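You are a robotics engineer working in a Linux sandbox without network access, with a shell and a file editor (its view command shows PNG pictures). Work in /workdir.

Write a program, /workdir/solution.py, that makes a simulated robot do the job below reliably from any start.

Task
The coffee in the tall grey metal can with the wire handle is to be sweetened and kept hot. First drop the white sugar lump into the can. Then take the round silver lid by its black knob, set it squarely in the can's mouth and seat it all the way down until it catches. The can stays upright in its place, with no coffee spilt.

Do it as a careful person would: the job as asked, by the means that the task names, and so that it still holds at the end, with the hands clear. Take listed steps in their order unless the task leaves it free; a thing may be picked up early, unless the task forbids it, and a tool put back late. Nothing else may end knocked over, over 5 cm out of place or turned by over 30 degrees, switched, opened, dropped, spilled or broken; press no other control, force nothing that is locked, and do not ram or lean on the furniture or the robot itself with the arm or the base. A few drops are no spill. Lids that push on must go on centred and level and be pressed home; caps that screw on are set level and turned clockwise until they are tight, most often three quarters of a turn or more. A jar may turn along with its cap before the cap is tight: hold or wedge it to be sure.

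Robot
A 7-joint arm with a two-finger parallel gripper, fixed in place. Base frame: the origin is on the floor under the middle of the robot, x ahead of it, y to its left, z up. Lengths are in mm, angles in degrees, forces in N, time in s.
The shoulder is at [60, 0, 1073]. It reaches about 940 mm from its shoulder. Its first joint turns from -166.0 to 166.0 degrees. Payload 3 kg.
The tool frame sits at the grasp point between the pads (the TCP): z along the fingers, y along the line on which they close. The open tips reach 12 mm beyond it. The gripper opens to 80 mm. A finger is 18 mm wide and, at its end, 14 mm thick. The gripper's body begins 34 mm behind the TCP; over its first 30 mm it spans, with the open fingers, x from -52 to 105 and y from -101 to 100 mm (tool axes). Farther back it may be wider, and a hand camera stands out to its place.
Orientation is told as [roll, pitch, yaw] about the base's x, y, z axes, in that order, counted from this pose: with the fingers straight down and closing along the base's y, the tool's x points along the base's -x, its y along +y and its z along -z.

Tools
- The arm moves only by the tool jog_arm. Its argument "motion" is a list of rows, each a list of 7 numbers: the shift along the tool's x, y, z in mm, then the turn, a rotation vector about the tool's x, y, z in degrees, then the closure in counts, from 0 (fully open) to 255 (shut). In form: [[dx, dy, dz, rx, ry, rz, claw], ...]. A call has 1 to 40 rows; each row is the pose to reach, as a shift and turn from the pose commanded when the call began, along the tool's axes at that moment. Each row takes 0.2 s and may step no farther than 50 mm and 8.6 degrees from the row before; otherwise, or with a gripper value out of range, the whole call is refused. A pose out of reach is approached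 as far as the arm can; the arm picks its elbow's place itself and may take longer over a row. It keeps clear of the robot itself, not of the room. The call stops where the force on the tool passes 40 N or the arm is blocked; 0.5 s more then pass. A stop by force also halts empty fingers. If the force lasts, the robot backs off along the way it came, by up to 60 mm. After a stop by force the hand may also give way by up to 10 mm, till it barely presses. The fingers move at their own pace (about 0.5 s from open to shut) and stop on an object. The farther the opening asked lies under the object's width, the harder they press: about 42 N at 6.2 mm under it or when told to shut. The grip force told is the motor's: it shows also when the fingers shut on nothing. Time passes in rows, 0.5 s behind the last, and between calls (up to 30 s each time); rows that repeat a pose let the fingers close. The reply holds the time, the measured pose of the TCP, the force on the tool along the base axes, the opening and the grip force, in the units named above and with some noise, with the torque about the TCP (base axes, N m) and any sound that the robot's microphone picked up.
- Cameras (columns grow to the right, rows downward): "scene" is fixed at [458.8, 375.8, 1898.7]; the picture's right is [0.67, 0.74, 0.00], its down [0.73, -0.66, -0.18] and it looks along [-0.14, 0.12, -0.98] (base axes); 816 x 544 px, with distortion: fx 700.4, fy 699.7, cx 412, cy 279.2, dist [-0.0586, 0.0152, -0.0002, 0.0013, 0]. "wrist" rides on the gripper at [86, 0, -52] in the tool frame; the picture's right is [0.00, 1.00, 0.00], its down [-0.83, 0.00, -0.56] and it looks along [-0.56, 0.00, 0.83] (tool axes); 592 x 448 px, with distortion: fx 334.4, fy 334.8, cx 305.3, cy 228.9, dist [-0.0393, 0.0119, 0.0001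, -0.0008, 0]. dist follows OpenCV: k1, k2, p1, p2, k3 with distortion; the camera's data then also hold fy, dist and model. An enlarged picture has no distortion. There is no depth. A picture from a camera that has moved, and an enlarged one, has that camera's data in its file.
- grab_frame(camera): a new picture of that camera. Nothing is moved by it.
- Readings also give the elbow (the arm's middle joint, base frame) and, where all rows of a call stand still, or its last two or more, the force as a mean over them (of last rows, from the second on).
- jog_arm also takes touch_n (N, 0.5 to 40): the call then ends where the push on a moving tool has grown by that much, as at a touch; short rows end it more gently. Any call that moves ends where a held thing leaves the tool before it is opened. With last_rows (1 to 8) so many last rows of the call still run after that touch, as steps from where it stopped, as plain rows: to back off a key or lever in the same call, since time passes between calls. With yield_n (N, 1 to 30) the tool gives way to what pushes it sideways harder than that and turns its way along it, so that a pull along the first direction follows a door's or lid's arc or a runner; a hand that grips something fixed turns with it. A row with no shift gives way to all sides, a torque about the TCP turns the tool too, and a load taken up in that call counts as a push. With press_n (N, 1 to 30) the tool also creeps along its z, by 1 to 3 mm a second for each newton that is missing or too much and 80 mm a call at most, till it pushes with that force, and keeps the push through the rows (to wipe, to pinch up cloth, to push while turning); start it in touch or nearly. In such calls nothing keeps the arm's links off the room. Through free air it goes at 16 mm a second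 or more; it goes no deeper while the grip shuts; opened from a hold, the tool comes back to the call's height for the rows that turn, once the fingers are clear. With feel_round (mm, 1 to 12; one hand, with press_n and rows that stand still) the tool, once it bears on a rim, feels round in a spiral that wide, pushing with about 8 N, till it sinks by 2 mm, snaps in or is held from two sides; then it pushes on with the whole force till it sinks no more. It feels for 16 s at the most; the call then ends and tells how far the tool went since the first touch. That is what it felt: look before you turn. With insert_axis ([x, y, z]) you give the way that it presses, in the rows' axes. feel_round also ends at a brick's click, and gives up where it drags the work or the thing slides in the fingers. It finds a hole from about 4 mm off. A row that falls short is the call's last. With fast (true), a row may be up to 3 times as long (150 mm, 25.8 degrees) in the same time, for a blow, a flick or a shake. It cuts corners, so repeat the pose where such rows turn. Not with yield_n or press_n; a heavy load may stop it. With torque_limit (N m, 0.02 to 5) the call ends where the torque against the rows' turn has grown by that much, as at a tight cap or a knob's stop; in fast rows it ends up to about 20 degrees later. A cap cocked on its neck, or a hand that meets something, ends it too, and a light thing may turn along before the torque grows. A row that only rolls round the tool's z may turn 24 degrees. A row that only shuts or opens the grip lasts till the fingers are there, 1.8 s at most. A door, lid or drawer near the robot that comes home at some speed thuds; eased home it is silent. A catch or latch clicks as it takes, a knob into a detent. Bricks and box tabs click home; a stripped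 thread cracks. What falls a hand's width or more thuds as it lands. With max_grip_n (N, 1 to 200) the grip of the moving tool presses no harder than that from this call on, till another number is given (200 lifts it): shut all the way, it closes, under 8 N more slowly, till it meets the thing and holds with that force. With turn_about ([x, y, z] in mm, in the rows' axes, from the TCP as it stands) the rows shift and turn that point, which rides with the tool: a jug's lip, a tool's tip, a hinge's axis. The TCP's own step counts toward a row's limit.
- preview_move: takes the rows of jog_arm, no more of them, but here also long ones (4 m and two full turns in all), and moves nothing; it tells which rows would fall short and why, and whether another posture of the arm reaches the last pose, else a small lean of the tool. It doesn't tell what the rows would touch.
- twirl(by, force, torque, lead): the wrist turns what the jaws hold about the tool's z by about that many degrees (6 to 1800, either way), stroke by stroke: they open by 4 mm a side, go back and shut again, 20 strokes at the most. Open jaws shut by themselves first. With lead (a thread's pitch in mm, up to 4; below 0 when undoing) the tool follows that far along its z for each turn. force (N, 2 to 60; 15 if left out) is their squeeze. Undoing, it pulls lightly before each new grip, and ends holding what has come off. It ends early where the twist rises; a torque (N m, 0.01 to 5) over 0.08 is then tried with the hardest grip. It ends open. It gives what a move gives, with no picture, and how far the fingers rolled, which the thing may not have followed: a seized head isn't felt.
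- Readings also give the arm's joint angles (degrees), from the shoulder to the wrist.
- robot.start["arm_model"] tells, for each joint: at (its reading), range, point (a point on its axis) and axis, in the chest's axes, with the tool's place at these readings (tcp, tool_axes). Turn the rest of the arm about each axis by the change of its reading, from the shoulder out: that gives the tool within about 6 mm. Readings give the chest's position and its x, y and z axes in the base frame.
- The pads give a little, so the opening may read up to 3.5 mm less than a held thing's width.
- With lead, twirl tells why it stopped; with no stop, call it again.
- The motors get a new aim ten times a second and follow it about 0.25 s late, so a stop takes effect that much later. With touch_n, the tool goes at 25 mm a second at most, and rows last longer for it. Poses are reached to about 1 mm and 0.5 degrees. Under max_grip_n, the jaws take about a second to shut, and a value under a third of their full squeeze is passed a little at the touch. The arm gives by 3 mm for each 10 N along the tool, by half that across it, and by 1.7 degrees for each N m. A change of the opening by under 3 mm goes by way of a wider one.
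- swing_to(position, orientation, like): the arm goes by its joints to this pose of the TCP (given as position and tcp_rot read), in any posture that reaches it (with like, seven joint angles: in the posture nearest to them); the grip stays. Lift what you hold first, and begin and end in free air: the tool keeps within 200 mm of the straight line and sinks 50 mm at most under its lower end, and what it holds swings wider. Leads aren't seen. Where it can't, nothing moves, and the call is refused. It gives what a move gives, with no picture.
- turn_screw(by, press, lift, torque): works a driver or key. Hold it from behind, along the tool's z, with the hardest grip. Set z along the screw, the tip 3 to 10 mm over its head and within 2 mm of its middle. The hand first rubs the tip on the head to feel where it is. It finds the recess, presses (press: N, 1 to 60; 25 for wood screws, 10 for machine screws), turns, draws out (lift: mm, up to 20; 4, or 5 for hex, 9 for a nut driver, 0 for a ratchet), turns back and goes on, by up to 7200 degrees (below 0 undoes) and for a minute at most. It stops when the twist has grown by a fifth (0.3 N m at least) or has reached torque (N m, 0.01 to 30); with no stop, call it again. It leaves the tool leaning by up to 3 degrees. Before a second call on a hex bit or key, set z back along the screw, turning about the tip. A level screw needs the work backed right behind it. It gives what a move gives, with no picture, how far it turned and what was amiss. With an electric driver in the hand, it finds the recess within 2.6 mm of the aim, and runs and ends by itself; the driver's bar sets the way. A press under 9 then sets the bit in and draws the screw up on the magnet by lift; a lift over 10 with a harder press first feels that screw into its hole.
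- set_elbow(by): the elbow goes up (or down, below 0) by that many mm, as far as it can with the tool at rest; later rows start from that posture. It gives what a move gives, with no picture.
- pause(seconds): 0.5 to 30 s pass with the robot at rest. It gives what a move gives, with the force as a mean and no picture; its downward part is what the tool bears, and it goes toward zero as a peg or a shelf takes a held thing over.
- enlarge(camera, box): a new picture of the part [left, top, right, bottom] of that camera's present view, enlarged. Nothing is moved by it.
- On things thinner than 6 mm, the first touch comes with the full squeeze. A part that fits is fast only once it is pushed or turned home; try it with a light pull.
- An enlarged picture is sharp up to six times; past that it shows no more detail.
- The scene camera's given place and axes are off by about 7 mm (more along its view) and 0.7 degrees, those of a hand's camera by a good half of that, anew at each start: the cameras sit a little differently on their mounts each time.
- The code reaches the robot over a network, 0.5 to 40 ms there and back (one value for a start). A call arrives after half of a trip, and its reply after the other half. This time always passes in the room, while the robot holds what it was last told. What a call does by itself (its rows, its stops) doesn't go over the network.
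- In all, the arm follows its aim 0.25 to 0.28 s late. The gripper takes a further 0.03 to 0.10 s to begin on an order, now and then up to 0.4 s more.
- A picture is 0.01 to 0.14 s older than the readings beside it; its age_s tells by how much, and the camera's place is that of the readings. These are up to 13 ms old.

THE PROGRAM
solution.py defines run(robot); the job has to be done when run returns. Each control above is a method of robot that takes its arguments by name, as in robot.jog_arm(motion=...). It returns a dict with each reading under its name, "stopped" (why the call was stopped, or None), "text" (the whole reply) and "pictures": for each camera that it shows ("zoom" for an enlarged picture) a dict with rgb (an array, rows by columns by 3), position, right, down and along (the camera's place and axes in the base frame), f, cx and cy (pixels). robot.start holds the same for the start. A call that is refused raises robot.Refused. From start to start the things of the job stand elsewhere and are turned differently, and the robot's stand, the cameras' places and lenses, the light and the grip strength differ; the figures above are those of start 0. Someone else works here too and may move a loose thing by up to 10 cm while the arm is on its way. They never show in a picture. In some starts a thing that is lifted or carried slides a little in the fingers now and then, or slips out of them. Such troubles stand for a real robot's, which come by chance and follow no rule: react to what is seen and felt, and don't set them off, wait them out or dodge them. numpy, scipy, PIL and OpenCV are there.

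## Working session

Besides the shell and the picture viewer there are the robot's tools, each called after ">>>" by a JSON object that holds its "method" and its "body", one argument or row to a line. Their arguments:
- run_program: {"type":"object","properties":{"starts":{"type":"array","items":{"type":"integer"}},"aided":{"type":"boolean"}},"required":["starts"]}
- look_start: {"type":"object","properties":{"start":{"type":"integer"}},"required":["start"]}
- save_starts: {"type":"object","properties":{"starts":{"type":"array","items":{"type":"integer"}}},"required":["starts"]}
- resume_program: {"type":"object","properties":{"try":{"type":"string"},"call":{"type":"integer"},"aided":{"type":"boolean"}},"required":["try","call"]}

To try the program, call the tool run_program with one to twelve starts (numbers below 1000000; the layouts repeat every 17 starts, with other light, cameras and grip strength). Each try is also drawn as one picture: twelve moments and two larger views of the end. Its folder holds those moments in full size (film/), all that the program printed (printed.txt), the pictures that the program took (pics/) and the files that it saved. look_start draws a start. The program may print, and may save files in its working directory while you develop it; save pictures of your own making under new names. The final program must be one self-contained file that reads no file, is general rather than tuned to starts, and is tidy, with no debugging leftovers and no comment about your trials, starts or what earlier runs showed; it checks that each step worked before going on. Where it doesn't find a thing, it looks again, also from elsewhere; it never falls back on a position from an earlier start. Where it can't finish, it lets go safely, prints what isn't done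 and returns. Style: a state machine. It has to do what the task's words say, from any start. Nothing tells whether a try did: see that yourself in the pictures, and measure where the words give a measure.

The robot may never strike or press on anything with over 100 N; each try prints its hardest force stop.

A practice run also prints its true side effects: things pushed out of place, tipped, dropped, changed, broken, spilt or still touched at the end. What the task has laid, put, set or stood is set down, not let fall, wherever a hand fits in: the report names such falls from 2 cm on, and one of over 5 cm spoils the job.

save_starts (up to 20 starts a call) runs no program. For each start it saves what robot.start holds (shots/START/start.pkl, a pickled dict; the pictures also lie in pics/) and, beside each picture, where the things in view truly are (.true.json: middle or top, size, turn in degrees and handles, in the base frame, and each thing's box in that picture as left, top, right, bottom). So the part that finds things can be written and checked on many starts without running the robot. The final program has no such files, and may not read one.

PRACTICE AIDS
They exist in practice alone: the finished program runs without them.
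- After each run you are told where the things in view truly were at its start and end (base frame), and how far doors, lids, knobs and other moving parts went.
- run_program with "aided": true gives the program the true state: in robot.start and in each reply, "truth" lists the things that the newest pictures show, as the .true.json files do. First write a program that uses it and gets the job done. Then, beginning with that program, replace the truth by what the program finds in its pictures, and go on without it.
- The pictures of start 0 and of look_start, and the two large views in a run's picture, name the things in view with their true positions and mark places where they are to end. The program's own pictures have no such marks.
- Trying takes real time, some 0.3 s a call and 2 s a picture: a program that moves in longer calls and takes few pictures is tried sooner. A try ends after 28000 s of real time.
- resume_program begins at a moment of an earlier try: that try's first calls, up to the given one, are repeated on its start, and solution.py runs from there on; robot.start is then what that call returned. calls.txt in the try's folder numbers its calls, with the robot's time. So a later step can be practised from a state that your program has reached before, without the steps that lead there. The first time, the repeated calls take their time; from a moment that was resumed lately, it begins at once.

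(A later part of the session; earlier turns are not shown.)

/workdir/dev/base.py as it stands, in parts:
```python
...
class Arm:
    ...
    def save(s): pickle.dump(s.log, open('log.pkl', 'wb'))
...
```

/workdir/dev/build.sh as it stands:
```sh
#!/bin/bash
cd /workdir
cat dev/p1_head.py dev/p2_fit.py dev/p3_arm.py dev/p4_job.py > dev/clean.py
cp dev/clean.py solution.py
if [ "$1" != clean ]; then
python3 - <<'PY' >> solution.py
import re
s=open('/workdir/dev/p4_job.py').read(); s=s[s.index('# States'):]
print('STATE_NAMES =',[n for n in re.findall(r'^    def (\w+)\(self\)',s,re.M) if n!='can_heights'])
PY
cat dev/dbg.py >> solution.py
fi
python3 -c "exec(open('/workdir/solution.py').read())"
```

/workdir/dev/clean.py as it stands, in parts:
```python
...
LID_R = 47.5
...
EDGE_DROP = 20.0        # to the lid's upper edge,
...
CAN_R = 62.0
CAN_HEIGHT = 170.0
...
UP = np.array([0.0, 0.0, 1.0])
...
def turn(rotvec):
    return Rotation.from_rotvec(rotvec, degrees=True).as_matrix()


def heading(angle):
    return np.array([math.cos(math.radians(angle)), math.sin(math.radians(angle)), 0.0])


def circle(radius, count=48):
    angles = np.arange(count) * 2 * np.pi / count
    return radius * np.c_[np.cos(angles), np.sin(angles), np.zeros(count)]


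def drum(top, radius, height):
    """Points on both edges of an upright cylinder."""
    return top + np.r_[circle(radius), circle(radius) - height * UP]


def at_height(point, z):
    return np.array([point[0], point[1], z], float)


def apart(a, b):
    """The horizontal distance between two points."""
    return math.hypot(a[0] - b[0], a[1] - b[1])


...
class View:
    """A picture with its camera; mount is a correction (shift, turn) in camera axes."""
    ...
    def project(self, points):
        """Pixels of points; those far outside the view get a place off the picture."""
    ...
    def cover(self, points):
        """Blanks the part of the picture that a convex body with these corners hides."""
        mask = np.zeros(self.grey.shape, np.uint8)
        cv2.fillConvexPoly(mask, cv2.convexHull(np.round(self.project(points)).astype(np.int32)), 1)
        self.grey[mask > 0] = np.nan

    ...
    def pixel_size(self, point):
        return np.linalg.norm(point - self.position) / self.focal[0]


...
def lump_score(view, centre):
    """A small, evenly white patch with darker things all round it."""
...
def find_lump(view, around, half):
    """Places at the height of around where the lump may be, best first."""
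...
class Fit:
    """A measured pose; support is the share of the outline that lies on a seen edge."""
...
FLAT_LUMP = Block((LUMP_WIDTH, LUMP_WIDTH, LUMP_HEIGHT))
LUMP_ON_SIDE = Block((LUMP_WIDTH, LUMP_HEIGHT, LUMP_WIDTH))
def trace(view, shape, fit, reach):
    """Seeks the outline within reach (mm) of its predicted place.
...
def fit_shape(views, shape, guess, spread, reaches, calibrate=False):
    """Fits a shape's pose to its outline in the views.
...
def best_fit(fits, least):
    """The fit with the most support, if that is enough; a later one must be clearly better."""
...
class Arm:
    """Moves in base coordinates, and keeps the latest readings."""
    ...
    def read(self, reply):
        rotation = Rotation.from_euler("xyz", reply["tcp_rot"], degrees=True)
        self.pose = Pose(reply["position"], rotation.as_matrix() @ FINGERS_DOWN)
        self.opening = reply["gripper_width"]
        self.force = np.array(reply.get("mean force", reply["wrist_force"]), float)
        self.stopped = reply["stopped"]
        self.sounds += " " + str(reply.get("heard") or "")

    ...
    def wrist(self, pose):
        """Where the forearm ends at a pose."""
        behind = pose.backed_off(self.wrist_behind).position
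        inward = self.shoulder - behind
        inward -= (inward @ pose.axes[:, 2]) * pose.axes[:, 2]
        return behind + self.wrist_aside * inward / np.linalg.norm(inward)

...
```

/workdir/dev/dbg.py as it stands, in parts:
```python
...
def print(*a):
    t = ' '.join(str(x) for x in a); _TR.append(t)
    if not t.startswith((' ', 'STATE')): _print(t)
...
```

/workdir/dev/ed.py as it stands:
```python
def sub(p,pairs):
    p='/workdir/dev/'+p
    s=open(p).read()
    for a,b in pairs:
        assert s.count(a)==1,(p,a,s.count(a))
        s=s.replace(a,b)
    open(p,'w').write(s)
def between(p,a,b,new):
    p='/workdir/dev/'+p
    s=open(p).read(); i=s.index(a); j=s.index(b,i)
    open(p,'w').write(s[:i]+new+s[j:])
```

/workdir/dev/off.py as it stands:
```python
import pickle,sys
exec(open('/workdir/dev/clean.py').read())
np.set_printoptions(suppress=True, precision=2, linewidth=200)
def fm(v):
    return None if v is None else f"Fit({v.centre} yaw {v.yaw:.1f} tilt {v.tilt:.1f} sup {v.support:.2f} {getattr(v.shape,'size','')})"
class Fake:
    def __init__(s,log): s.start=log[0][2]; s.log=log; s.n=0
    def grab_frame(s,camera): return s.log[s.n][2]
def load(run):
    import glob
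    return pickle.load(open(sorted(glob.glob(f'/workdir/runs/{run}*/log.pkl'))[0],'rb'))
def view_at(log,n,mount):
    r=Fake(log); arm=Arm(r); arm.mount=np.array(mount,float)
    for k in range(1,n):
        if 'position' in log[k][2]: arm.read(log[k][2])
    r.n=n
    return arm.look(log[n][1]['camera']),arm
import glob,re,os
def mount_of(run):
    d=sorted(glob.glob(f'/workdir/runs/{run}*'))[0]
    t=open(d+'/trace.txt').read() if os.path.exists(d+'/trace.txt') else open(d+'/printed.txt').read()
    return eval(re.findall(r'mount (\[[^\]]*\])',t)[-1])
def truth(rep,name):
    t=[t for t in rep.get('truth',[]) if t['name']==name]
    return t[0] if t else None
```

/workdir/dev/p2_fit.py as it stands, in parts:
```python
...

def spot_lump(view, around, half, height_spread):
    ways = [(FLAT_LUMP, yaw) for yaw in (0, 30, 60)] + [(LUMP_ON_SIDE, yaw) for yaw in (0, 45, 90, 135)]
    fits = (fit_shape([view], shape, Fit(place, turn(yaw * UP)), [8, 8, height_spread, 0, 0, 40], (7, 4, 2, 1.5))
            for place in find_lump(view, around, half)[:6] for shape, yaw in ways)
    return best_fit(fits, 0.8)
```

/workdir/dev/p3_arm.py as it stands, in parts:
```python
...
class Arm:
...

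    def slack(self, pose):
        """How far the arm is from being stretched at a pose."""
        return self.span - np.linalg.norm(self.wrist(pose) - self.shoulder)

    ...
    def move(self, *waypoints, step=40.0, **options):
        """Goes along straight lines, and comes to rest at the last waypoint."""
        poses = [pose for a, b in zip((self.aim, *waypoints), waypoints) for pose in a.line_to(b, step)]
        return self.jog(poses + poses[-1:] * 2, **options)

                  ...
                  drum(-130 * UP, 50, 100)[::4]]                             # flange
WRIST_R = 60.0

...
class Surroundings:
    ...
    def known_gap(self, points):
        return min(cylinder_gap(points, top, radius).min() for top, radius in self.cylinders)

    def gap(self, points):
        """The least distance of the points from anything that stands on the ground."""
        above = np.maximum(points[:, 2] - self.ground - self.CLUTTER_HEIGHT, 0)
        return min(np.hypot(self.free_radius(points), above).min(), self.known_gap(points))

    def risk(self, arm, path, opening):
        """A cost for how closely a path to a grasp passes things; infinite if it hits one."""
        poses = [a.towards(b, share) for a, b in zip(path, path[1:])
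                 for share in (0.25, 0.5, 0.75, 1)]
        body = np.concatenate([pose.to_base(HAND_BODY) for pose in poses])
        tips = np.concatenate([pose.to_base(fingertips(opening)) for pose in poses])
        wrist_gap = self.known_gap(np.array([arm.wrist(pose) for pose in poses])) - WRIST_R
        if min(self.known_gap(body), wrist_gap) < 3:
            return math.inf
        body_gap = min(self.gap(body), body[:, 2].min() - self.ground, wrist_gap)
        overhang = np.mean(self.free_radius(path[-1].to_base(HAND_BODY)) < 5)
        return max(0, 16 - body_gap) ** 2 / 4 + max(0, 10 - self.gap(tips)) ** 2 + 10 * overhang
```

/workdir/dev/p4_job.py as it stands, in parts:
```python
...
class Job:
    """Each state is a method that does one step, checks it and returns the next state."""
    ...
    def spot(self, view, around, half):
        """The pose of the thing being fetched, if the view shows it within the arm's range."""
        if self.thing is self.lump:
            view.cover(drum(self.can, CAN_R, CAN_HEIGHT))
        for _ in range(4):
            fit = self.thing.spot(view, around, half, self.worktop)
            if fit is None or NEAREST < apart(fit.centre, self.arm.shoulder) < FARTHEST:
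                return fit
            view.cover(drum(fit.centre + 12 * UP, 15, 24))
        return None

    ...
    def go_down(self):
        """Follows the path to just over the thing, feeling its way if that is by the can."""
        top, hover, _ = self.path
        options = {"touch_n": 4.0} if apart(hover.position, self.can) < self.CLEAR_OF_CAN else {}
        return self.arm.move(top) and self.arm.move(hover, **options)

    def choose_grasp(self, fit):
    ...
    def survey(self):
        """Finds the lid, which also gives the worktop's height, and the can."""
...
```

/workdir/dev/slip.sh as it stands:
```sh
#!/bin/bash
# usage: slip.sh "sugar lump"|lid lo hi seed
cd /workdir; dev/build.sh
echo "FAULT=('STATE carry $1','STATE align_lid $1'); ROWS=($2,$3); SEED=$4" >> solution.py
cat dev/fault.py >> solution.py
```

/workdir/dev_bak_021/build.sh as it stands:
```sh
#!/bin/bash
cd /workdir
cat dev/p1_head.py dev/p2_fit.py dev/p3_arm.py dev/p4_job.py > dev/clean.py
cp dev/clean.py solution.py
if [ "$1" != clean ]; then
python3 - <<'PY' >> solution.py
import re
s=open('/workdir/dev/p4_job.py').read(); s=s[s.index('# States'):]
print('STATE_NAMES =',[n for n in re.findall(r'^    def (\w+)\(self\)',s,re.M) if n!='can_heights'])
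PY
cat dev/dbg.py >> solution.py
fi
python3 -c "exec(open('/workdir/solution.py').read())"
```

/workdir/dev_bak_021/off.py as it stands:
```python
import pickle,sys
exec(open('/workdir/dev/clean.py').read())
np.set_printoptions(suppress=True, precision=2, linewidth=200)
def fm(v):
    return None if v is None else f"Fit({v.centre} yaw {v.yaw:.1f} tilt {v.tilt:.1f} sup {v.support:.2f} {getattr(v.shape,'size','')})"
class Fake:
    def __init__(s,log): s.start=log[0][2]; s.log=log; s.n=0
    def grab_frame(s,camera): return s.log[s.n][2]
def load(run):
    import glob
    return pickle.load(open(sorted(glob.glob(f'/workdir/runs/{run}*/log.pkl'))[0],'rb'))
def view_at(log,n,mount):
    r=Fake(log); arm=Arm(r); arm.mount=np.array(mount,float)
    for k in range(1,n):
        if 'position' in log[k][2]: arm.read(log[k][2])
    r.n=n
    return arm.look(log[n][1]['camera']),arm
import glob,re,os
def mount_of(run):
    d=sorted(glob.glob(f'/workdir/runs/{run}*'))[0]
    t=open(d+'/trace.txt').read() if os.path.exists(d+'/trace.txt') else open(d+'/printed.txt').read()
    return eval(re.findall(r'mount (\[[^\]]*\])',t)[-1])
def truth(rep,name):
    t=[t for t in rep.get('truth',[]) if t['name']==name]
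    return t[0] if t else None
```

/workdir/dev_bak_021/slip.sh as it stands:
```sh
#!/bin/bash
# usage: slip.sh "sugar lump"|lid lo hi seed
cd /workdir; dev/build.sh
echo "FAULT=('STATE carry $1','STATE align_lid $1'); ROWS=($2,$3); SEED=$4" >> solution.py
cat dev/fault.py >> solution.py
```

```bash
cd /workdir && sed -n '/STATE lost/,/STATE sweeten/p' runs/021_start9/trace.txt | grep -v -e 'spot_.* -> None' | cut -c1-200
```

```text
STATE lost sugar lump worktop 852.3 can [ 682.2   -7.6 1082.6]
  #22 jog_arm 2  t=37.6 p=[683.3, -5.1, 1160.5] r=[0.2, 0.0, -0.5] F=[0.0, 0.01, 0.06] w=34.0 g=0.1
The sugar lump slipped out of the fingers.
STATE look_down sugar lump worktop 852.3 can [ 682.2   -7.6 1082.6]
  #23 jog_arm 8  t=39.7 p=[647.7, -36.1, 1154.2] r=[0.2, -0.1, 39.4] F=[-0.22, -0.07, -0.18] w=80.0 g=0.1
  #24 grab_frame {'camera': 'wrist'} [('lump', 710.0, -37.0, 951.0, -141.0, 100), ('can', 682.0, -8.0, 997.0, -180.0, 0), ('lid', 680.0, 230.0, 866.0, -180.0, 0)]
    spot_lid -> Fit([680.8 228.2 877.2] yaw 0.0 tilt 0.0 sup 1.00)
  #25 jog_arm 12  t=46.5 p=[648.5, 22.4, 1153.4] r=[-0.1, -0.3, -40.4] F=[-0.2, 0.04, -0.04] w=80.0 g=0.0
  #26 grab_frame {'camera': 'wrist'} [('lump', 710.0, -37.0, 951.0, -141.0, 100), ('can', 682.0, -8.0, 997.0, -180.0, 0), ('lid', 680.0, 230.0, 866.0, -180.0, 0)]
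STATE search sugar lump worktop 851.2 can [ 682.2   -7.6 1082.6]
  #27 grab_frame {'camera': 'scene'} [('lump', 710.0, -37.0, 951.0, -141.0, 100), ('can', 682.0, -8.0, 997.0, -180.0, 0), ('lid', 680.0, 230.0, 866.0, -180.0, 0)]
    spot_lump -> Fit([ 666.4 -121.7  873. ] yaw 88.6 tilt 0.0 sup 0.85)
STATE look_down sugar lump worktop 851.2 can [ 682.2   -7.6 1082.6]
  #28 jog_arm 5  t=54.9 p=[636.3, -88.8, 1156.6] r=[0.3, -0.1, -51.3] F=[0.16, -0.46, -0.15] w=80.0 g=0.0
  #29 grab_frame {'camera': 'wrist'} [('lump', 710.0, -37.0, 951.0, -141.0, 100), ('can', 682.0, -8.0, 997.0, -180.0, 0), ('lid', 680.0, 230.0, 866.0, -180.0, 0)]
    spot_lump -> Fit([ 726.8 -180.8  882.6] yaw 132.6 tilt 0.0 sup 0.85)
    choose_grasp -> Choice(yaw=312.6078854032833, pitch=0, shift=0)
STATE reach sugar lump worktop 851.2 can [ 682.2   -7.6 1082.6]
  #30 jog_arm 6  t=59.8 p=[729.1, -194.0, 1155.8] r=[0.1, -0.2, -47.5] F=[0.2, -0.4, 0.56] w=34.3 g=0.2
  #31 jog_arm 8 {'touch_n': 4.0} t=66.8 p=[724.9, -184.7, 1003.4] r=[0.2, 0.0, -47.5] F=[0.9, -0.8, 0.8] w=34.3 g=0.1 stopped in row 5: the force on the tool changed by as much as was asked; the comma
STATE look_down sugar lump worktop 851.2 can [ 682.2   -7.6 1082.6]
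  #32 jog_arm 6  t=68.5 p=[731.5, -193.4, 1156.8] r=[-0.1, 0.0, -47.4] F=[-0.11, 0.05, 0.58] w=34.3 g=0.0
  #33 jog_arm 13  t=71.7 p=[693.8, -210.1, 1156.7] r=[-0.1, 0.3, 40.0] F=[0.09, -0.2, 0.0] w=79.5 g=0.0
  #34 grab_frame {'camera': 'wrist'} [('lump', 710.0, -37.0, 951.0, -141.0, 100), ('can', 682.0, -8.0, 997.0, -180.0, 0)]
  #35 jog_arm 16  t=80.8 p=[715.1, -139.2, 1155.7] r=[-0.2, -0.1, -70.2] F=[0.03, 0.5, 0.12] w=79.5 g=0.2
  #36 grab_frame {'camera': 'wrist'} [('lump', 710.0, -37.0, 951.0, -141.0, 100), ('can', 682.0, -8.0, 997.0, -180.0, 0)]
STATE search sugar lump worktop 851.2 can [ 682.2   -7.6 1082.6]
  #37 grab_frame {'camera': 'scene'} [('lump', 710.0, -37.0, 951.0, -141.0, 100), ('can', 682.0, -8.0, 997.0, -180.0, 0)]
  #38 jog_arm 13  t=94.7 p=[449.1, 99.2, 1213.5] r=[-0.4, 0.0, 14.3] F=[-0.55, 0.0, -0.11] w=79.5 g=0.1
  #39 grab_frame {'camera': 'scene'} [('lump', 710.0, -37.0, 951.0, -141.0, 100), ('can', 682.0, -8.0, 997.0, -180.0, 0), ('lid', 680.0, 230.0, 866.0, -180.0, 0)]
  #40 grab_frame {'camera': 'wrist'} [('lump', 710.0, -37.0, 951.0, -141.0, 100), ('can', 682.0, -8.0, 997.0, -180.0, 0), ('lid', 680.0, 230.0, 866.0, -180.0, 0)]
  #41 jog_arm 8  t=107.8 p=[348.1, 279.1, 1214.5] r=[0.2, 0.2, 44.4] F=[-0.16, 0.18, 0.29] w=79.5 g=0.1
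  #42 grab_frame {'camera': 'scene'} [('lump', 710.0, -37.0, 951.0, -141.0, 100), ('can', 682.0, -8.0, 997.0, -180.0, 0)]
    spot_lump -> Fit([ 666.5 -122.   872.2] yaw 89.9 tilt 0.0 sup 0.82)
STATE look_down sugar lump worktop 851.2 can [ 682.2   -7.6 1082.6]
  #43 jog_arm 16  t=115.4 p=[649.1, -83.9, 1155.2] r=[-0.1, -0.1, -66.3] F=[0.6, -0.25, 0.22] w=79.5 g=0.1
  #44 grab_frame {'camera': 'wrist'} [('lump', 710.0, -37.0, 951.0, -141.0, 100), ('can', 682.0, -8.0, 997.0, -180.0, 0), ('lid', 680.0, 230.0, 866.0, -180.0, 0)]
  #45 jog_arm 9  t=122.8 p=[622.8, -114.4, 1153.8] r=[-0.3, -0.1, -11.3] F=[-0.07, -0.07, -0.24] w=79.5 g=0.1
  #46 grab_frame {'camera': 'wrist'} [('lump', 710.0, -37.0, 951.0, -141.0, 100), ('can', 682.0, -8.0, 997.0, -180.0, 0)]
    spot_lump -> Fit([ 775.1 -162.9  873.4] yaw -3.5 tilt 0.0 sup 0.81)
    choose_grasp -> Choice(yaw=86.50532242309725, pitch=0, shift=0)
STATE reach sugar lump worktop 851.2 can [ 682.2   -7.6 1082.6]
  #47 jog_arm 15  t=129.9 p=[770.0, -169.0, 1154.7] r=[0.0, 0.0, 86.7] F=[0.07, -0.21, -0.12] w=33.5 g=0.0
  #48 jog_arm 8 {'touch_n': 4.0} t=139.8 p=[777.0, -164.8, 931.3] r=[0.0, 0.0, 86.6] F=[-0.39, -0.15, 0.1] w=33.5 g=0.1
  #49 grab_frame {'camera': 'wrist'} [('lump', 710.0, -37.0, 951.0, -141.0, 100), ('can', 682.0, -8.0, 997.0, -180.0, 0), ('lid', 680.0, 230.0, 866.0, -180.0, 0)]
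    refit -> Fit([ 781.8 -180.1  887.9] yaw -13.8 tilt 0.0 sup 0.68)
  #50 jog_arm 16 {'touch_n': 3.0} t=141.9 p=[783.5, -170.5, 922.3] r=[-0.7, -0.1, 84.5] F=[0.1, -0.4, -0.1] w=33.5 g=0.0 the forearm leant on something, up to 37 N hardest press of base, trunk or arm 
STATE look_down sugar lump worktop 851.2 can [ 682.2   -7.6 1082.6]
  #51 jog_arm 9  t=144.2 p=[764.8, -174.9, 1158.2] r=[0.2, -0.1, 81.8] F=[-0.36, 0.33, 0.43] w=33.5 g=0.0 hardest press of base, trunk or arm so far: 37 N
  #52 jog_arm 14  t=147.6 p=[731.2, -153.8, 1157.2] r=[0.1, 0.1, -12.7] F=[-0.33, -0.18, -0.23] w=79.8 g=0.1 hardest press of base, trunk or arm so far: 37 N
  #53 grab_frame {'camera': 'wrist'} [('lump', 707.0, -34.0, 951.0, -144.0, 101), ('can', 682.0, -8.0, 997.0, 180.0, 0)]
  #54 jog_arm 7  t=154.9 p=[735.8, -183.7, 1157.9] r=[0.2, 0.2, 27.5] F=[0.17, -0.14, -0.21] w=79.8 g=0.0 hardest press of base, trunk or arm so far: 37 N
  #55 grab_frame {'camera': 'wrist'} [('lump', 707.0, -34.0, 951.0, -144.0, 101), ('can', 682.0, -8.0, 997.0, 180.0, 0)]
STATE search sugar lump worktop 851.2 can [ 682.2   -7.6 1082.6]
  #56 grab_frame {'camera': 'scene'} [('can', 682.0, -8.0, 997.0, 180.0, 0)]
  #57 jog_arm 13  t=167.8 p=[449.1, 94.9, 1217.2] r=[0.1, 0.2, 14.6] F=[-0.71, 0.53, 0.16] w=79.8 g=0.1 hardest press of base, trunk or arm so far: 37 N
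  #58 grab_frame {'camera': 'scene'} [('can', 682.0, -8.0, 997.0, 180.0, 0), ('lid', 680.0, 230.0, 866.0, -180.0, 0)]
    spot_lump -> Fit([ 672.5 -111.3  934.5] yaw 0.9 tilt 0.0 sup 0.81)
STATE look_down sugar lump worktop 851.2 can [ 682.2   -7.6 1082.6]
  #59 jog_arm 10  t=175.8 p=[636.1, -133.2, 1156.7] r=[0.0, -0.1, 30.2] F=[0.52, -0.64, 0.24] w=79.8 g=0.0 hardest press of base, trunk or arm so far: 37 N
  #60 grab_frame {'camera': 'wrist'} [('can', 682.0, -8.0, 997.0, 180.0, 0)]
    spot_lid -> Fit([680.5 225.5 879.2] yaw 0.0 tilt 0.0 sup 0.69)
  #61 jog_arm 12  t=184.1 p=[644.3, -77.3, 1157.1] r=[0.0, 0.1, -50.0] F=[0.42, -0.01, -0.13] w=79.8 g=0.0 hardest press of base, trunk or arm so far: 37 N
  #62 grab_frame {'camera': 'wrist'} [('lump', 707.0, -34.0, 951.0, -144.0, 101), ('can', 682.0, -8.0, 997.0, 180.0, 0), ('lid', 680.0, 230.0, 866.0, -180.0, 0)]
STATE search sugar lump worktop 851.2 can [ 682.2   -7.6 1082.6]
  #63 grab_frame {'camera': 'scene'} [('lump', 707.0, -34.0, 951.0, -144.0, 101), ('can', 682.0, -8.0, 997.0, 180.0, 0), ('lid', 680.0, 230.0, 866.0, -180.0, 0)]
  #64 jog_arm 11  t=197.5 p=[445.4, 97.3, 1218.1] r=[-0.2, 0.1, 14.4] F=[-0.69, 0.32, -0.02] w=79.8 g=0.1 hardest press of base, trunk or arm so far: 37 N
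  #65 grab_frame {'camera': 'scene'} [('lump', 707.0, -34.0, 951.0, -144.0, 101), ('can', 682.0, -8.0, 997.0, 180.0, 0)]
  #66 grab_frame {'camera': 'wrist'} [('can', 682.0, -8.0, 997.0, 180.0, 0)]
  #67 jog_arm 8  t=210.8 p=[341.6, 278.6, 1218.9] r=[0.1, -0.2, 44.7] F=[-0.18, 0.7, 0.0] w=79.8 g=0.1 hardest press of base, trunk or arm so far: 37 N
  #68 grab_frame {'camera': 'scene'} [('can', 682.0, -8.0, 997.0, 180.0, 0)]
  #69 grab_frame {'camera': 'wrist'} [('can', 682.0, -8.0, 997.0, 180.0, 0)]
  #70 jog_arm 13  t=224.4 p=[433.2, -145.1, 1220.6] r=[-0.1, 0.1, -20.5] F=[0.45, -0.72, 0.13] w=79.8 g=0.0 hardest press of base, trunk or arm so far: 37 N
  #71 grab_frame {'camera': 'scene'} [('can', 682.0, -8.0, 997.0, 180.0, 0)]
  #72 grab_frame {'camera': 'wrist'} [('can', 682.0, -8.0, 997.0, 180.0, 0)]
The sugar lump fell at the can's mouth and lies nowhere else: it is in the can.
STATE sweeten_done sugar lump worktop 851.2 can [ 682.2   -7.6 1082.6]
```

```bash
cd /workdir && cat > dev/lumpstat.py <<'E'
import sys; sys.path.insert(0,'/workdir/dev')
from off import *
out=[]
for d in sorted(sum((glob.glob(f'/workdir/runs/{a}*') for a in sys.argv[2:]),[])):
    run=d.split('/')[-1]
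    if not os.path.exists(d+'/log.pkl'): continue
    log=pickle.load(open(d+'/log.pkl','rb'))
    t=open(d+'/trace.txt').read()
    try: mount=eval(re.findall(r'mount (\[[^\]]*\])',t)[-1])
    except: continue
    can=[truth(r,'milk can') for n,k,r in log]; can=[c for c in can if c]
    if not can: continue
    can=np.array(can[0]['centre'])+[0,0,85]
    for n,(name,k,rep) in enumerate(log):
        if name!='grab_frame': continue
        v,arm=view_at(log,n,mount)
        cam=k['camera']
        if cam=='wrist' and arm.pose.position[2]<1145: continue
        T=truth(rep,'sugar lump'); 
        v.cover(drum(can,CAN_R,CAN_HEIGHT))
        around=np.array([60,0,0.]) if cam=='scene' else arm.pose.position+45*heading(np.degrees(np.arctan2(-arm.pose.axes[1,0],-arm.pose.axes[0,0])))
        half=920 if cam=='scene' else 220
        for rise,spread in ((7,3),(30,20),(65,20)):
            ways = [(FLAT_LUMP, yaw) for yaw in (0, 30, 60)] + [(LUMP_ON_SIDE, yaw) for yaw in (0, 45, 90, 135)]
            for place in find_lump(v,at_height(around,850+rise),half)[:4]:
                f=best_fit((fit_shape([v], shape, Fit(place, turn(yaw * UP)), [8, 8, spread, 0, 0, 40], (7, 4, 2, 1.5)) for shape,yaw in ways),0.7)
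                if f is None: continue
                true=T is not None and np.linalg.norm(v.project(np.array(T['centre'],float))-v.project(f.centre))<(22 if cam=='scene' else 10)
                uv=np.round(v.project(f.centre)).astype(int)
                pad=np.pad(v.rgb,((24,24),(24,24),(0,0)))
                out.append(dict(run=run,n=n,cam=cam,rise=rise,true=bool(true),sup=f.support,score=lump_score(v,f.centre),score0=lump_score(v,place),centre=f.centre,T=T and T['centre'],px=v.pixel_size(f.centre),patch=pad[max(uv[1],0):max(uv[1],0)+48,max(uv[0],0):max(uv[0],0)+48].astype(np.uint8),axes=f.axes,size=f.shape.size))
    print(run,len(out),flush=True)
    pickle.dump(out,open(sys.argv[1],'wb'))
E
(timeout 560 python3 dev/lumpstat.py /tmp/ls1.pkl 021 020_start4 020_start12 > /tmp/o1 2>&1 &) ; timeout 560 python3 dev/lumpstat.py /tmp/ls2.pkl 018 020_start1 020_start2 > /tmp/o2 2>&1; sleep 5; cat /tmp/o1 /tmp/o2
```

```text
020_start12 47
020_start4 86
021_start0 101
021_start12 109
021_start2 132
021_start3 140
021_start4 150
021_start9 191
018_start0 13
018_start1 22
018_start2 33
018_start3 45
018_start4 54
018_start5 63
018_start6 79
018_start7 90
020_start1 110
020_start10 149
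020_start12 196
020_start16 211
```

```bash
cd /workdir && python3 - <<'E'
import pickle,numpy as np
o=pickle.load(open('/tmp/ls1.pkl','rb'))+pickle.load(open('/tmp/ls2.pkl','rb'))
import matplotlib
E
python3 - <<'E'
import pickle,numpy as np,cv2
from PIL import Image,ImageDraw
o=pickle.load(open('/tmp/ls1.pkl','rb'))+pickle.load(open('/tmp/ls2.pkl','rb'))
for cam in ('wrist','scene'):
  for true in (True,False):
    q=[x for x in o if x['cam']==cam and x['true']==true]
    if true:
        best={}
        for x in q:
            k=(x['run'],x['n'])
            if k not in best or x['sup']>best[k]['sup']+0.03: best[k]=x
        q=list(best.values()); q.sort(key=lambda x:x['sup'])
    else: q.sort(key=lambda x:-x['sup'])
    print(cam,true,len(q))
    print(' '.join(f"{x['sup']:.2f}/{x['score']:.2f}/{x['score0']:.2f}@{x['centre'][2]:.0f}" for x in q[:30]))
    W=Image.new('RGB',(12*100,200))
    for i,x in enumerate(q[:24]):
        im=Image.fromarray(x['patch']).resize((96,96),Image.LANCZOS); ImageDraw.Draw(im).text((0,0),f"{x['sup']:.2f}/{x['score']:.2f}",fill=(255,255,0)); W.paste(im,(i%12*100,i//12*100))
    W.save(f'/tmp/{cam}{true}.png')
W=Image.new('RGB',(1200,840))
for i,f in enumerate(['wristTrue','wristFalse','sceneTrue','sceneFalse']): W.paste(Image.open(f'/tmp/{f}.png'),(0,i*210))
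W.save('pics/t.png')
E
```

```text
wrist True 58
0.70/0.36/0.38@910 0.70/0.37/0.37@916 0.70/0.21/0.34@855 0.76/0.49/0.50@856 0.76/0.33/0.35@868 0.78/0.43/0.47@857 0.81/0.02/0.32@885 0.82/0.27/0.31@875 0.82/0.51/0.51@857 0.89/0.34/0.39@863 0.89/0.44/0.44@855 0.91/0.34/0.37@856 0.92/0.43/0.44@856 0.95/0.36/0.51@856 0.95/0.53/0.57@867 0.97/0.41/0.45@857 0.97/0.38/0.39@856 0.97/0.38/0.39@856 0.97/0.39/0.40@857 0.97/0.40/0.43@858 1.00/0.41/0.45@858 1.00/0.48/0.55@858 1.00/0.38/0.49@858 1.00/0.40/0.41@857 1.00/0.54/0.58@857 1.00/0.40/0.50@861 1.00/0.51/0.52@858 1.00/0.30/0.35@857 1.00/0.28/0.30@857 1.00/0.44/0.46@857
wrist False 130
1.00/0.00/0.19@883 0.89/-0.11/0.18@856 0.89/-0.17/0.21@856 0.89/-0.16/0.22@858 0.88/0.00/0.14@887 0.87/0.18/0.22@882 0.87/0.00/0.29@857 0.87/0.17/0.18@857 0.85/0.18/0.20@930 0.84/0.00/0.20@857 0.84/0.00/0.21@891 0.84/0.00/0.23@857 0.84/0.00/0.20@886 0.84/0.00/0.13@856 0.83/-0.13/0.18@880 0.83/-0.08/0.20@864 0.83/0.00/0.15@926 0.83/0.00/0.35@924 0.83/0.00/0.27@857 0.83/0.00/0.27@857 0.82/0.19/0.20@927 0.82/0.17/0.21@858 0.82/0.18/0.22@928 0.82/-0.09/0.21@856 0.82/-0.16/0.20@855 0.82/-0.11/0.22@856 0.82/-0.11/0.23@860 0.82/0.00/0.22@907 0.81/0.00/0.18@922 0.81/-0.11/0.20@888
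scene True 12
0.71/0.20/0.32@857 0.76/0.21/0.32@883 0.77/0.30/0.31@857 0.80/0.26/0.27@857 0.81/0.22/0.35@926 0.81/0.26/0.36@924 0.81/0.23/0.35@925 0.84/0.21/0.32@927 1.00/0.38/0.45@857 1.00/0.41/0.42@857 1.00/0.55/0.56@857 1.00/0.57/0.59@857
scene False 45
0.84/0.31/0.37@870 0.81/0.15/0.16@931 0.80/0.00/0.45@857 0.79/0.00/0.48@870 0.78/-0.11/0.28@869 0.78/0.06/0.24@906 0.78/0.01/0.28@857 0.77/0.00/0.48@906 0.76/0.16/0.18@857 0.76/0.16/0.16@869 0.76/0.16/0.18@857 0.76/0.15/0.16@899 0.76/0.17/0.20@857 0.76/0.16/0.18@869 0.76/-0.22/0.29@856 0.76/0.00/0.44@905 0.75/0.10/0.25@857 0.75/0.29/0.39@857 0.75/0.36/0.42@915 0.74/0.02/0.45@905 0.74/0.38/0.38@907 0.74/0.18/0.24@883 0.74/0.27/0.35@856 0.73/0.11/0.13@857 0.73/0.37/0.38@908 0.73/-0.21/0.25@857 0.72/0.08/0.25@856 0.72/0.06/0.24@906 0.72/0.09/0.25@856 0.72/0.02/0.23@871Traceback (most recent call last):
  File "<stdin>", line 3, in <module>
ModuleNotFoundError: No module named 'matplotlib'
```

View /workdir/pics/t.png

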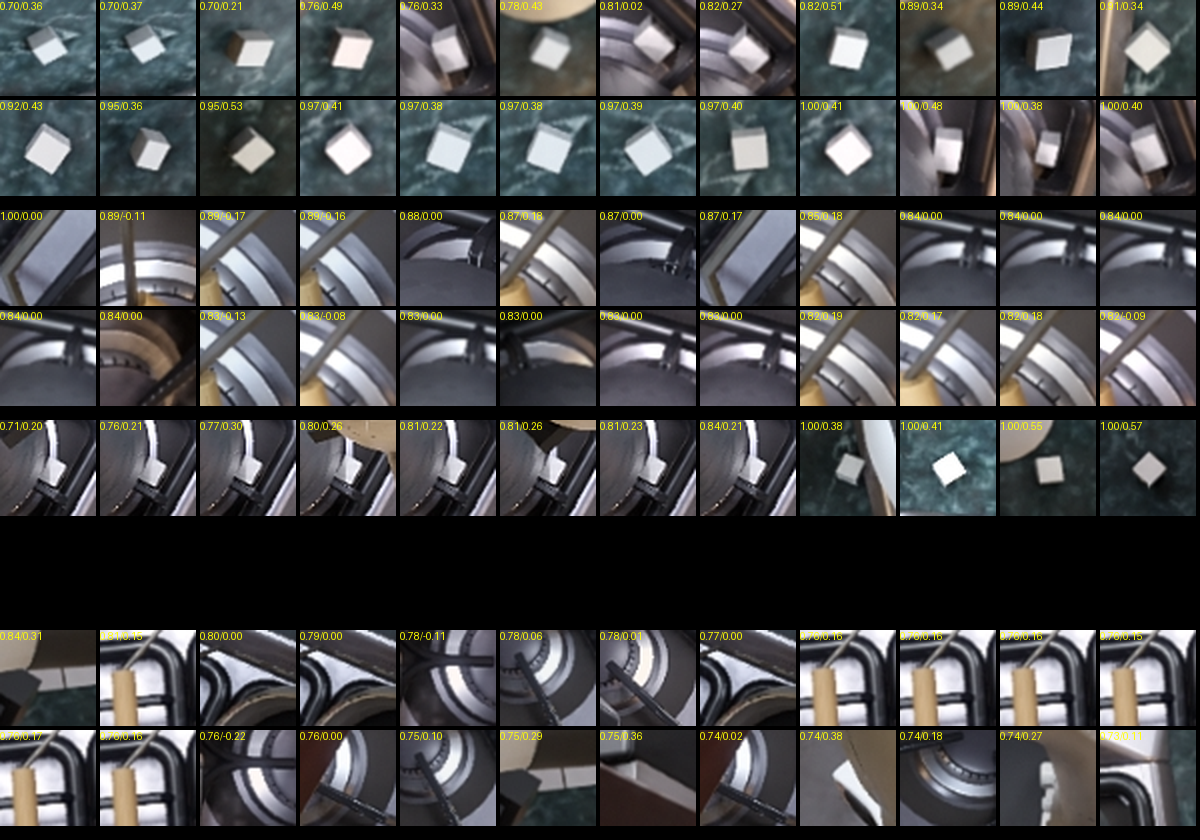

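```bash
cd /workdir && ls runs/021_start9/film; python3 - <<'E'
import sys; sys.path.insert(0,'dev')
from off import *
from PIL import Image, ImageDraw
log=load('021_start9')
a=Arm(Fake(log)); print(a.shoulder,a.span,a.wrist_behind,a.wrist_aside)
a.read(log[50][2]); print(a.wrist(a.pose), log[50][2]['elbow'], log[50][2]['joint angles']); print(log[50][2]['text'])
ims=[]
for n in (27,39,58):
    v=View(log[n][2]['pictures']['scene'])
    for k in range(1,n):
        if 'position' in log[k][2]: a.read(log[k][2]); el=log[k][2]['elbow']
    im=Image.fromarray(v.rgb.astype(np.uint8)); d=ImageDraw.Draw(im)
    w=a.wrist(a.pose)
    for r in (60,130):
        d.polygon([tuple(p) for p in v.project(w+circle(r))],outline=(255,0,0))
    d.line([tuple(p) for p in v.project(np.array([w,el]))],fill=(0,255,0))
    ims.append(im)
W=Image.new('RGB',(816*2,544*2))
for i,im in enumerate(ims): W.paste(im,(i%2*816,i//2*544))
W.save('pics/t.png')
E
```

```text
00_0s.png
01_22s.png
02_40s.png
03_67s.png
04_95s.png
05_108s.png
06_123s.png
07_148s.png
08_184s.png
09_211s.png
10_239s.png
11_270s.png
[  59.9    0.  1073. ] 719.4120959489899 206.98081 87.9160776249424
[ 695.4  -150.39 1128.22] [329.2, -78.0, 1245.9] [-18.6, 43.9, 7.3, 75.7, -5.6, 60.1, -95.1]
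time_s: 141.9
position: [783.5, -170.5, 922.3]
tcp_rot: [-0.7, -0.1, 84.5]
wrist_force: [0.1, -0.4, -0.1]
wrist_torque: [0.01, 0.02, 0.01]
gripper_width: 33.5
finger_force: 0.0
joint angles: [-18.6, 43.9, 7.3, 75.7, -5.6, 60.1, -95.1]
elbow: [329.2, -78.0, 1245.9]
joints allow a turn about the tool's z of: [230.0, -130.0]
the forearm leant on something, up to 37 N
chest position: [-0.2, -0.0, 1073.0]
chest axes: [[1.0, 0.0, 0.0001], [0.0, 1.0, 0.0], [-0.0001, 0.0, 1.0]]
hardest press of base, trunk or arm so far: 37 N
stopped in row 6: the force on the tool changed by as much as was asked; the commanded pose now lies on the row's line, as far along as the tool got
```

View /workdir/pics/t.png

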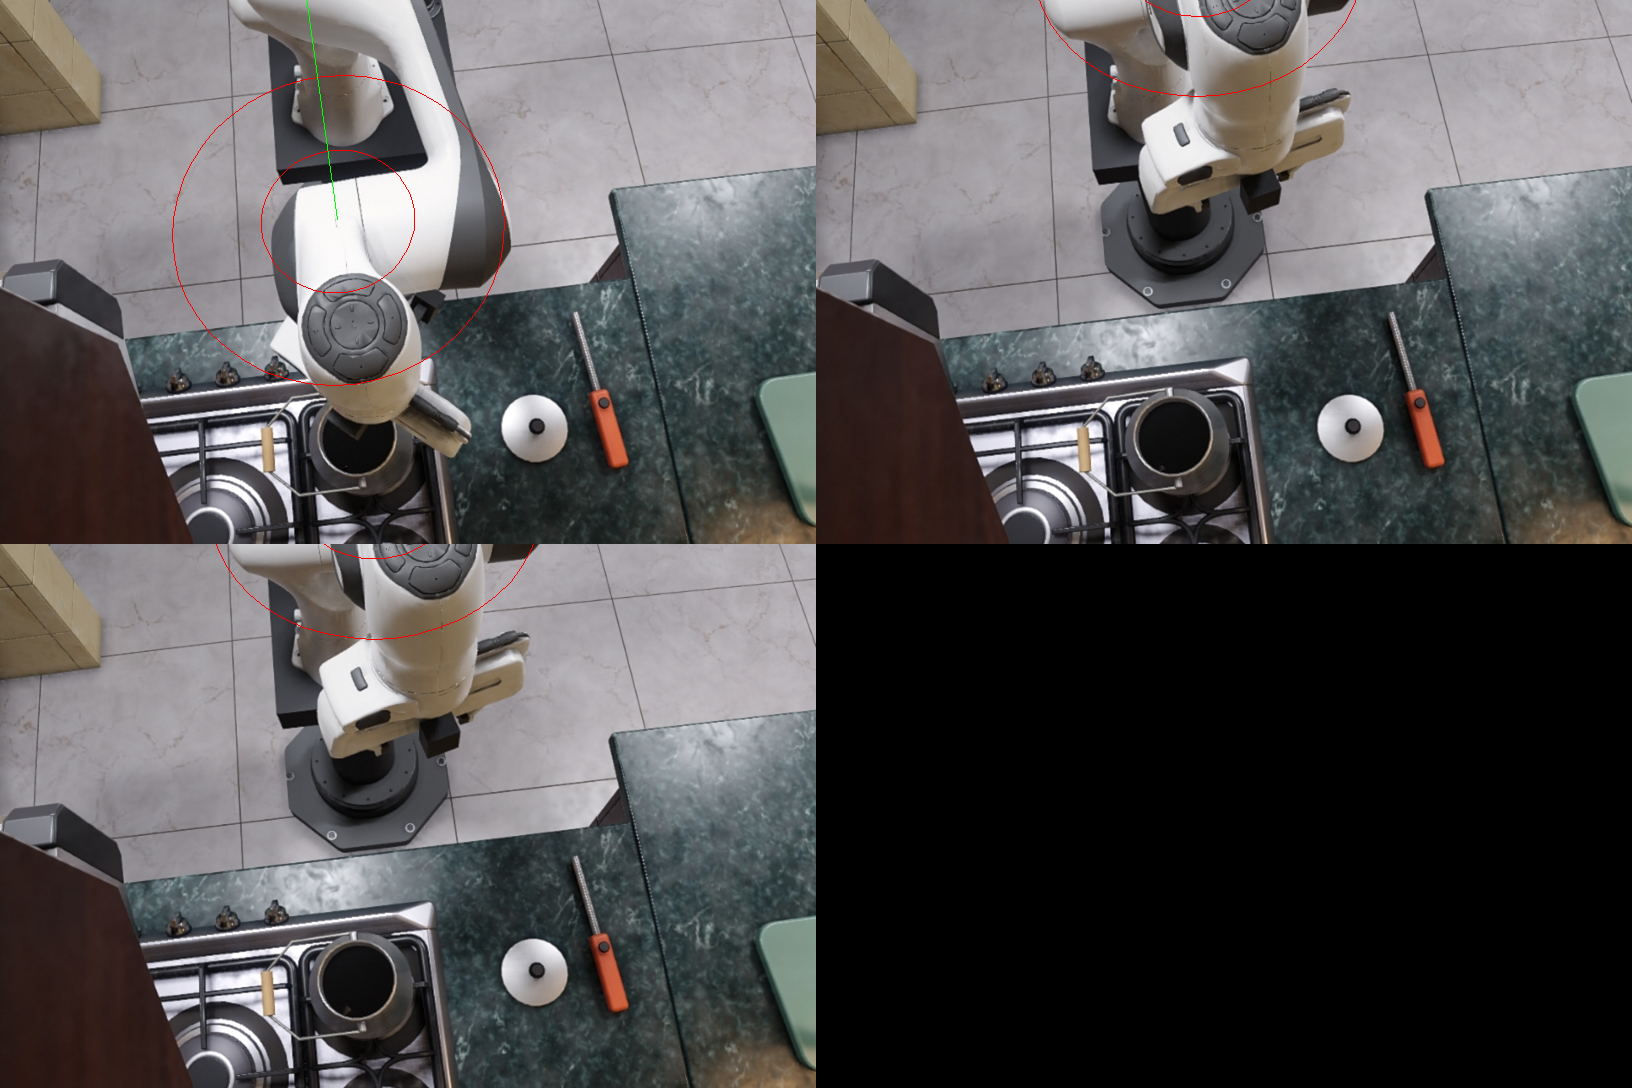

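```bash
cd /workdir && python3 - <<'E'
import sys; sys.path.insert(0,'dev')
from ed import *
between('p2_fit.py','def spot_lump(','@@@','') if False else None
s=open('dev/p2_fit.py').read()
s=s[:s.index('def spot_lump(')]+'''def spot_lump(view, around, half, height_spread):
    """Glints can have a block's outline too, but don't stand out all round as a lump does."""
    ways = [(FLAT_LUMP, yaw) for yaw in (0, 30, 60)]
    ways += [(LUMP_ON_SIDE, yaw) for yaw in (0, 45, 90, 135)]
    spread = [8, 8, height_spread, 0, 0, 40]
    fits = (fit_shape([view], shape, Fit(place, turn(yaw * UP)), spread, (7, 4, 2, 1.5))
            for place in find_lump(view, around, half)[:6] for shape, yaw in ways)
    return best_fit((fit for fit in fits if fit.support + lump_score(view, fit.centre) > 1.1), 0.75)
'''
open('dev/p2_fit.py','w').write(s)
sub('p3_arm.py',[
('''    def slack(self, pose):''','''    def forearm(self, pose):
        """The middles of balls that cover the forearm's end, which bulges to the left."""
        bearing = self.bearing(pose.position)
        left, ahead = heading(bearing + 90), heading(bearing)
        return self.wrist(pose) + np.array([0 * left, 75 * left, 60 * left - 90 * ahead + 25 * UP])

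    def slack(self, pose):'''),
("WRIST_R = 60.0","FOREARM_R = 58.0"),
('''        wrist_gap = self.known_gap(np.array([arm.wrist(pose) for pose in poses])) - WRIST_R
        if min(self.known_gap(body), wrist_gap) < 3:
            return math.inf
        body_gap = min(self.gap(body), body[:, 2].min() - self.ground, wrist_gap)
''','''        arm_gap = self.known_gap(np.concatenate([arm.forearm(pose) for pose in poses])) - FOREARM_R
        if min(self.known_gap(body), arm_gap) < 3:
            return math.inf
        body_gap = min(self.gap(body), body[:, 2].min() - self.ground, arm_gap)
'''),
])
sub('p4_job.py',[
('''        """Follows the path to just over the thing, feeling its way if that is by the can."""
        top, hover, _ = self.path
        options = {"touch_n": 4.0} if apart(hover.position, self.can) < self.CLEAR_OF_CAN else {}
        return self.arm.move(top) and self.arm.move(hover, **options)
''','''        """Follows the path to just over the thing; tells whether it touched nothing."""
        top, hover, _ = self.path
        return self.arm.move(top) and self.arm.move(hover, touch_n=4.0)
'''),
('''            view.cover(drum(self.can, CAN_R, CAN_HEIGHT))
''','''            view.cover(drum(self.can, CAN_R, CAN_HEIGHT))
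            view.cover(drum(self.places[self.lid] - EDGE_DROP * UP, LID_R + 1, 3))
'''),
])
E
dev/build.sh clean; cat > dev/t_scene.py <<'E'
exec(open('/workdir/dev/off.py').read())
import json,time
class R:
    Refused=KeyError
    def __init__(s,st): s.start=st
for s in range(int(sys.argv[1]),int(sys.argv[2])):
    st=pickle.load(open(f'/workdir/shots/{s}/start.pkl','rb')); T={t['name']:t for t in json.load(open(f'/workdir/shots/{s}/pics/000_scene.true.json'))['things']}
    t0=time.time(); j=Job(R(st)); 
    try: j.survey()
    except AttributeError as e: print(s,'needs another look',e); continue
    e1=j.can-np.array(T['milk can']['centre'])-[0,0,85]; l=j.places.get(j.lump)
    e2=None if l is None or 'sugar lump' not in T else l-T['sugar lump']['centre']
    if np.linalg.norm(e1)>50 or e2 is None or np.linalg.norm(e2[:2])>45: print(s,'BAD',e1,l,e2,'sugar lump' in T)
print('done',round(time.time()-t0,1))
E
(python3 dev/t_scene.py 0 28 > /tmp/o1 2>&1 &) ; python3 dev/t_scene.py 28 57; sleep 8; cat /tmp/o1
```

```text
done 3.4
done 3.2
```

```bash
cd /workdir && dev/slip.sh lid -3 0 1
```

```text
(no output)
```

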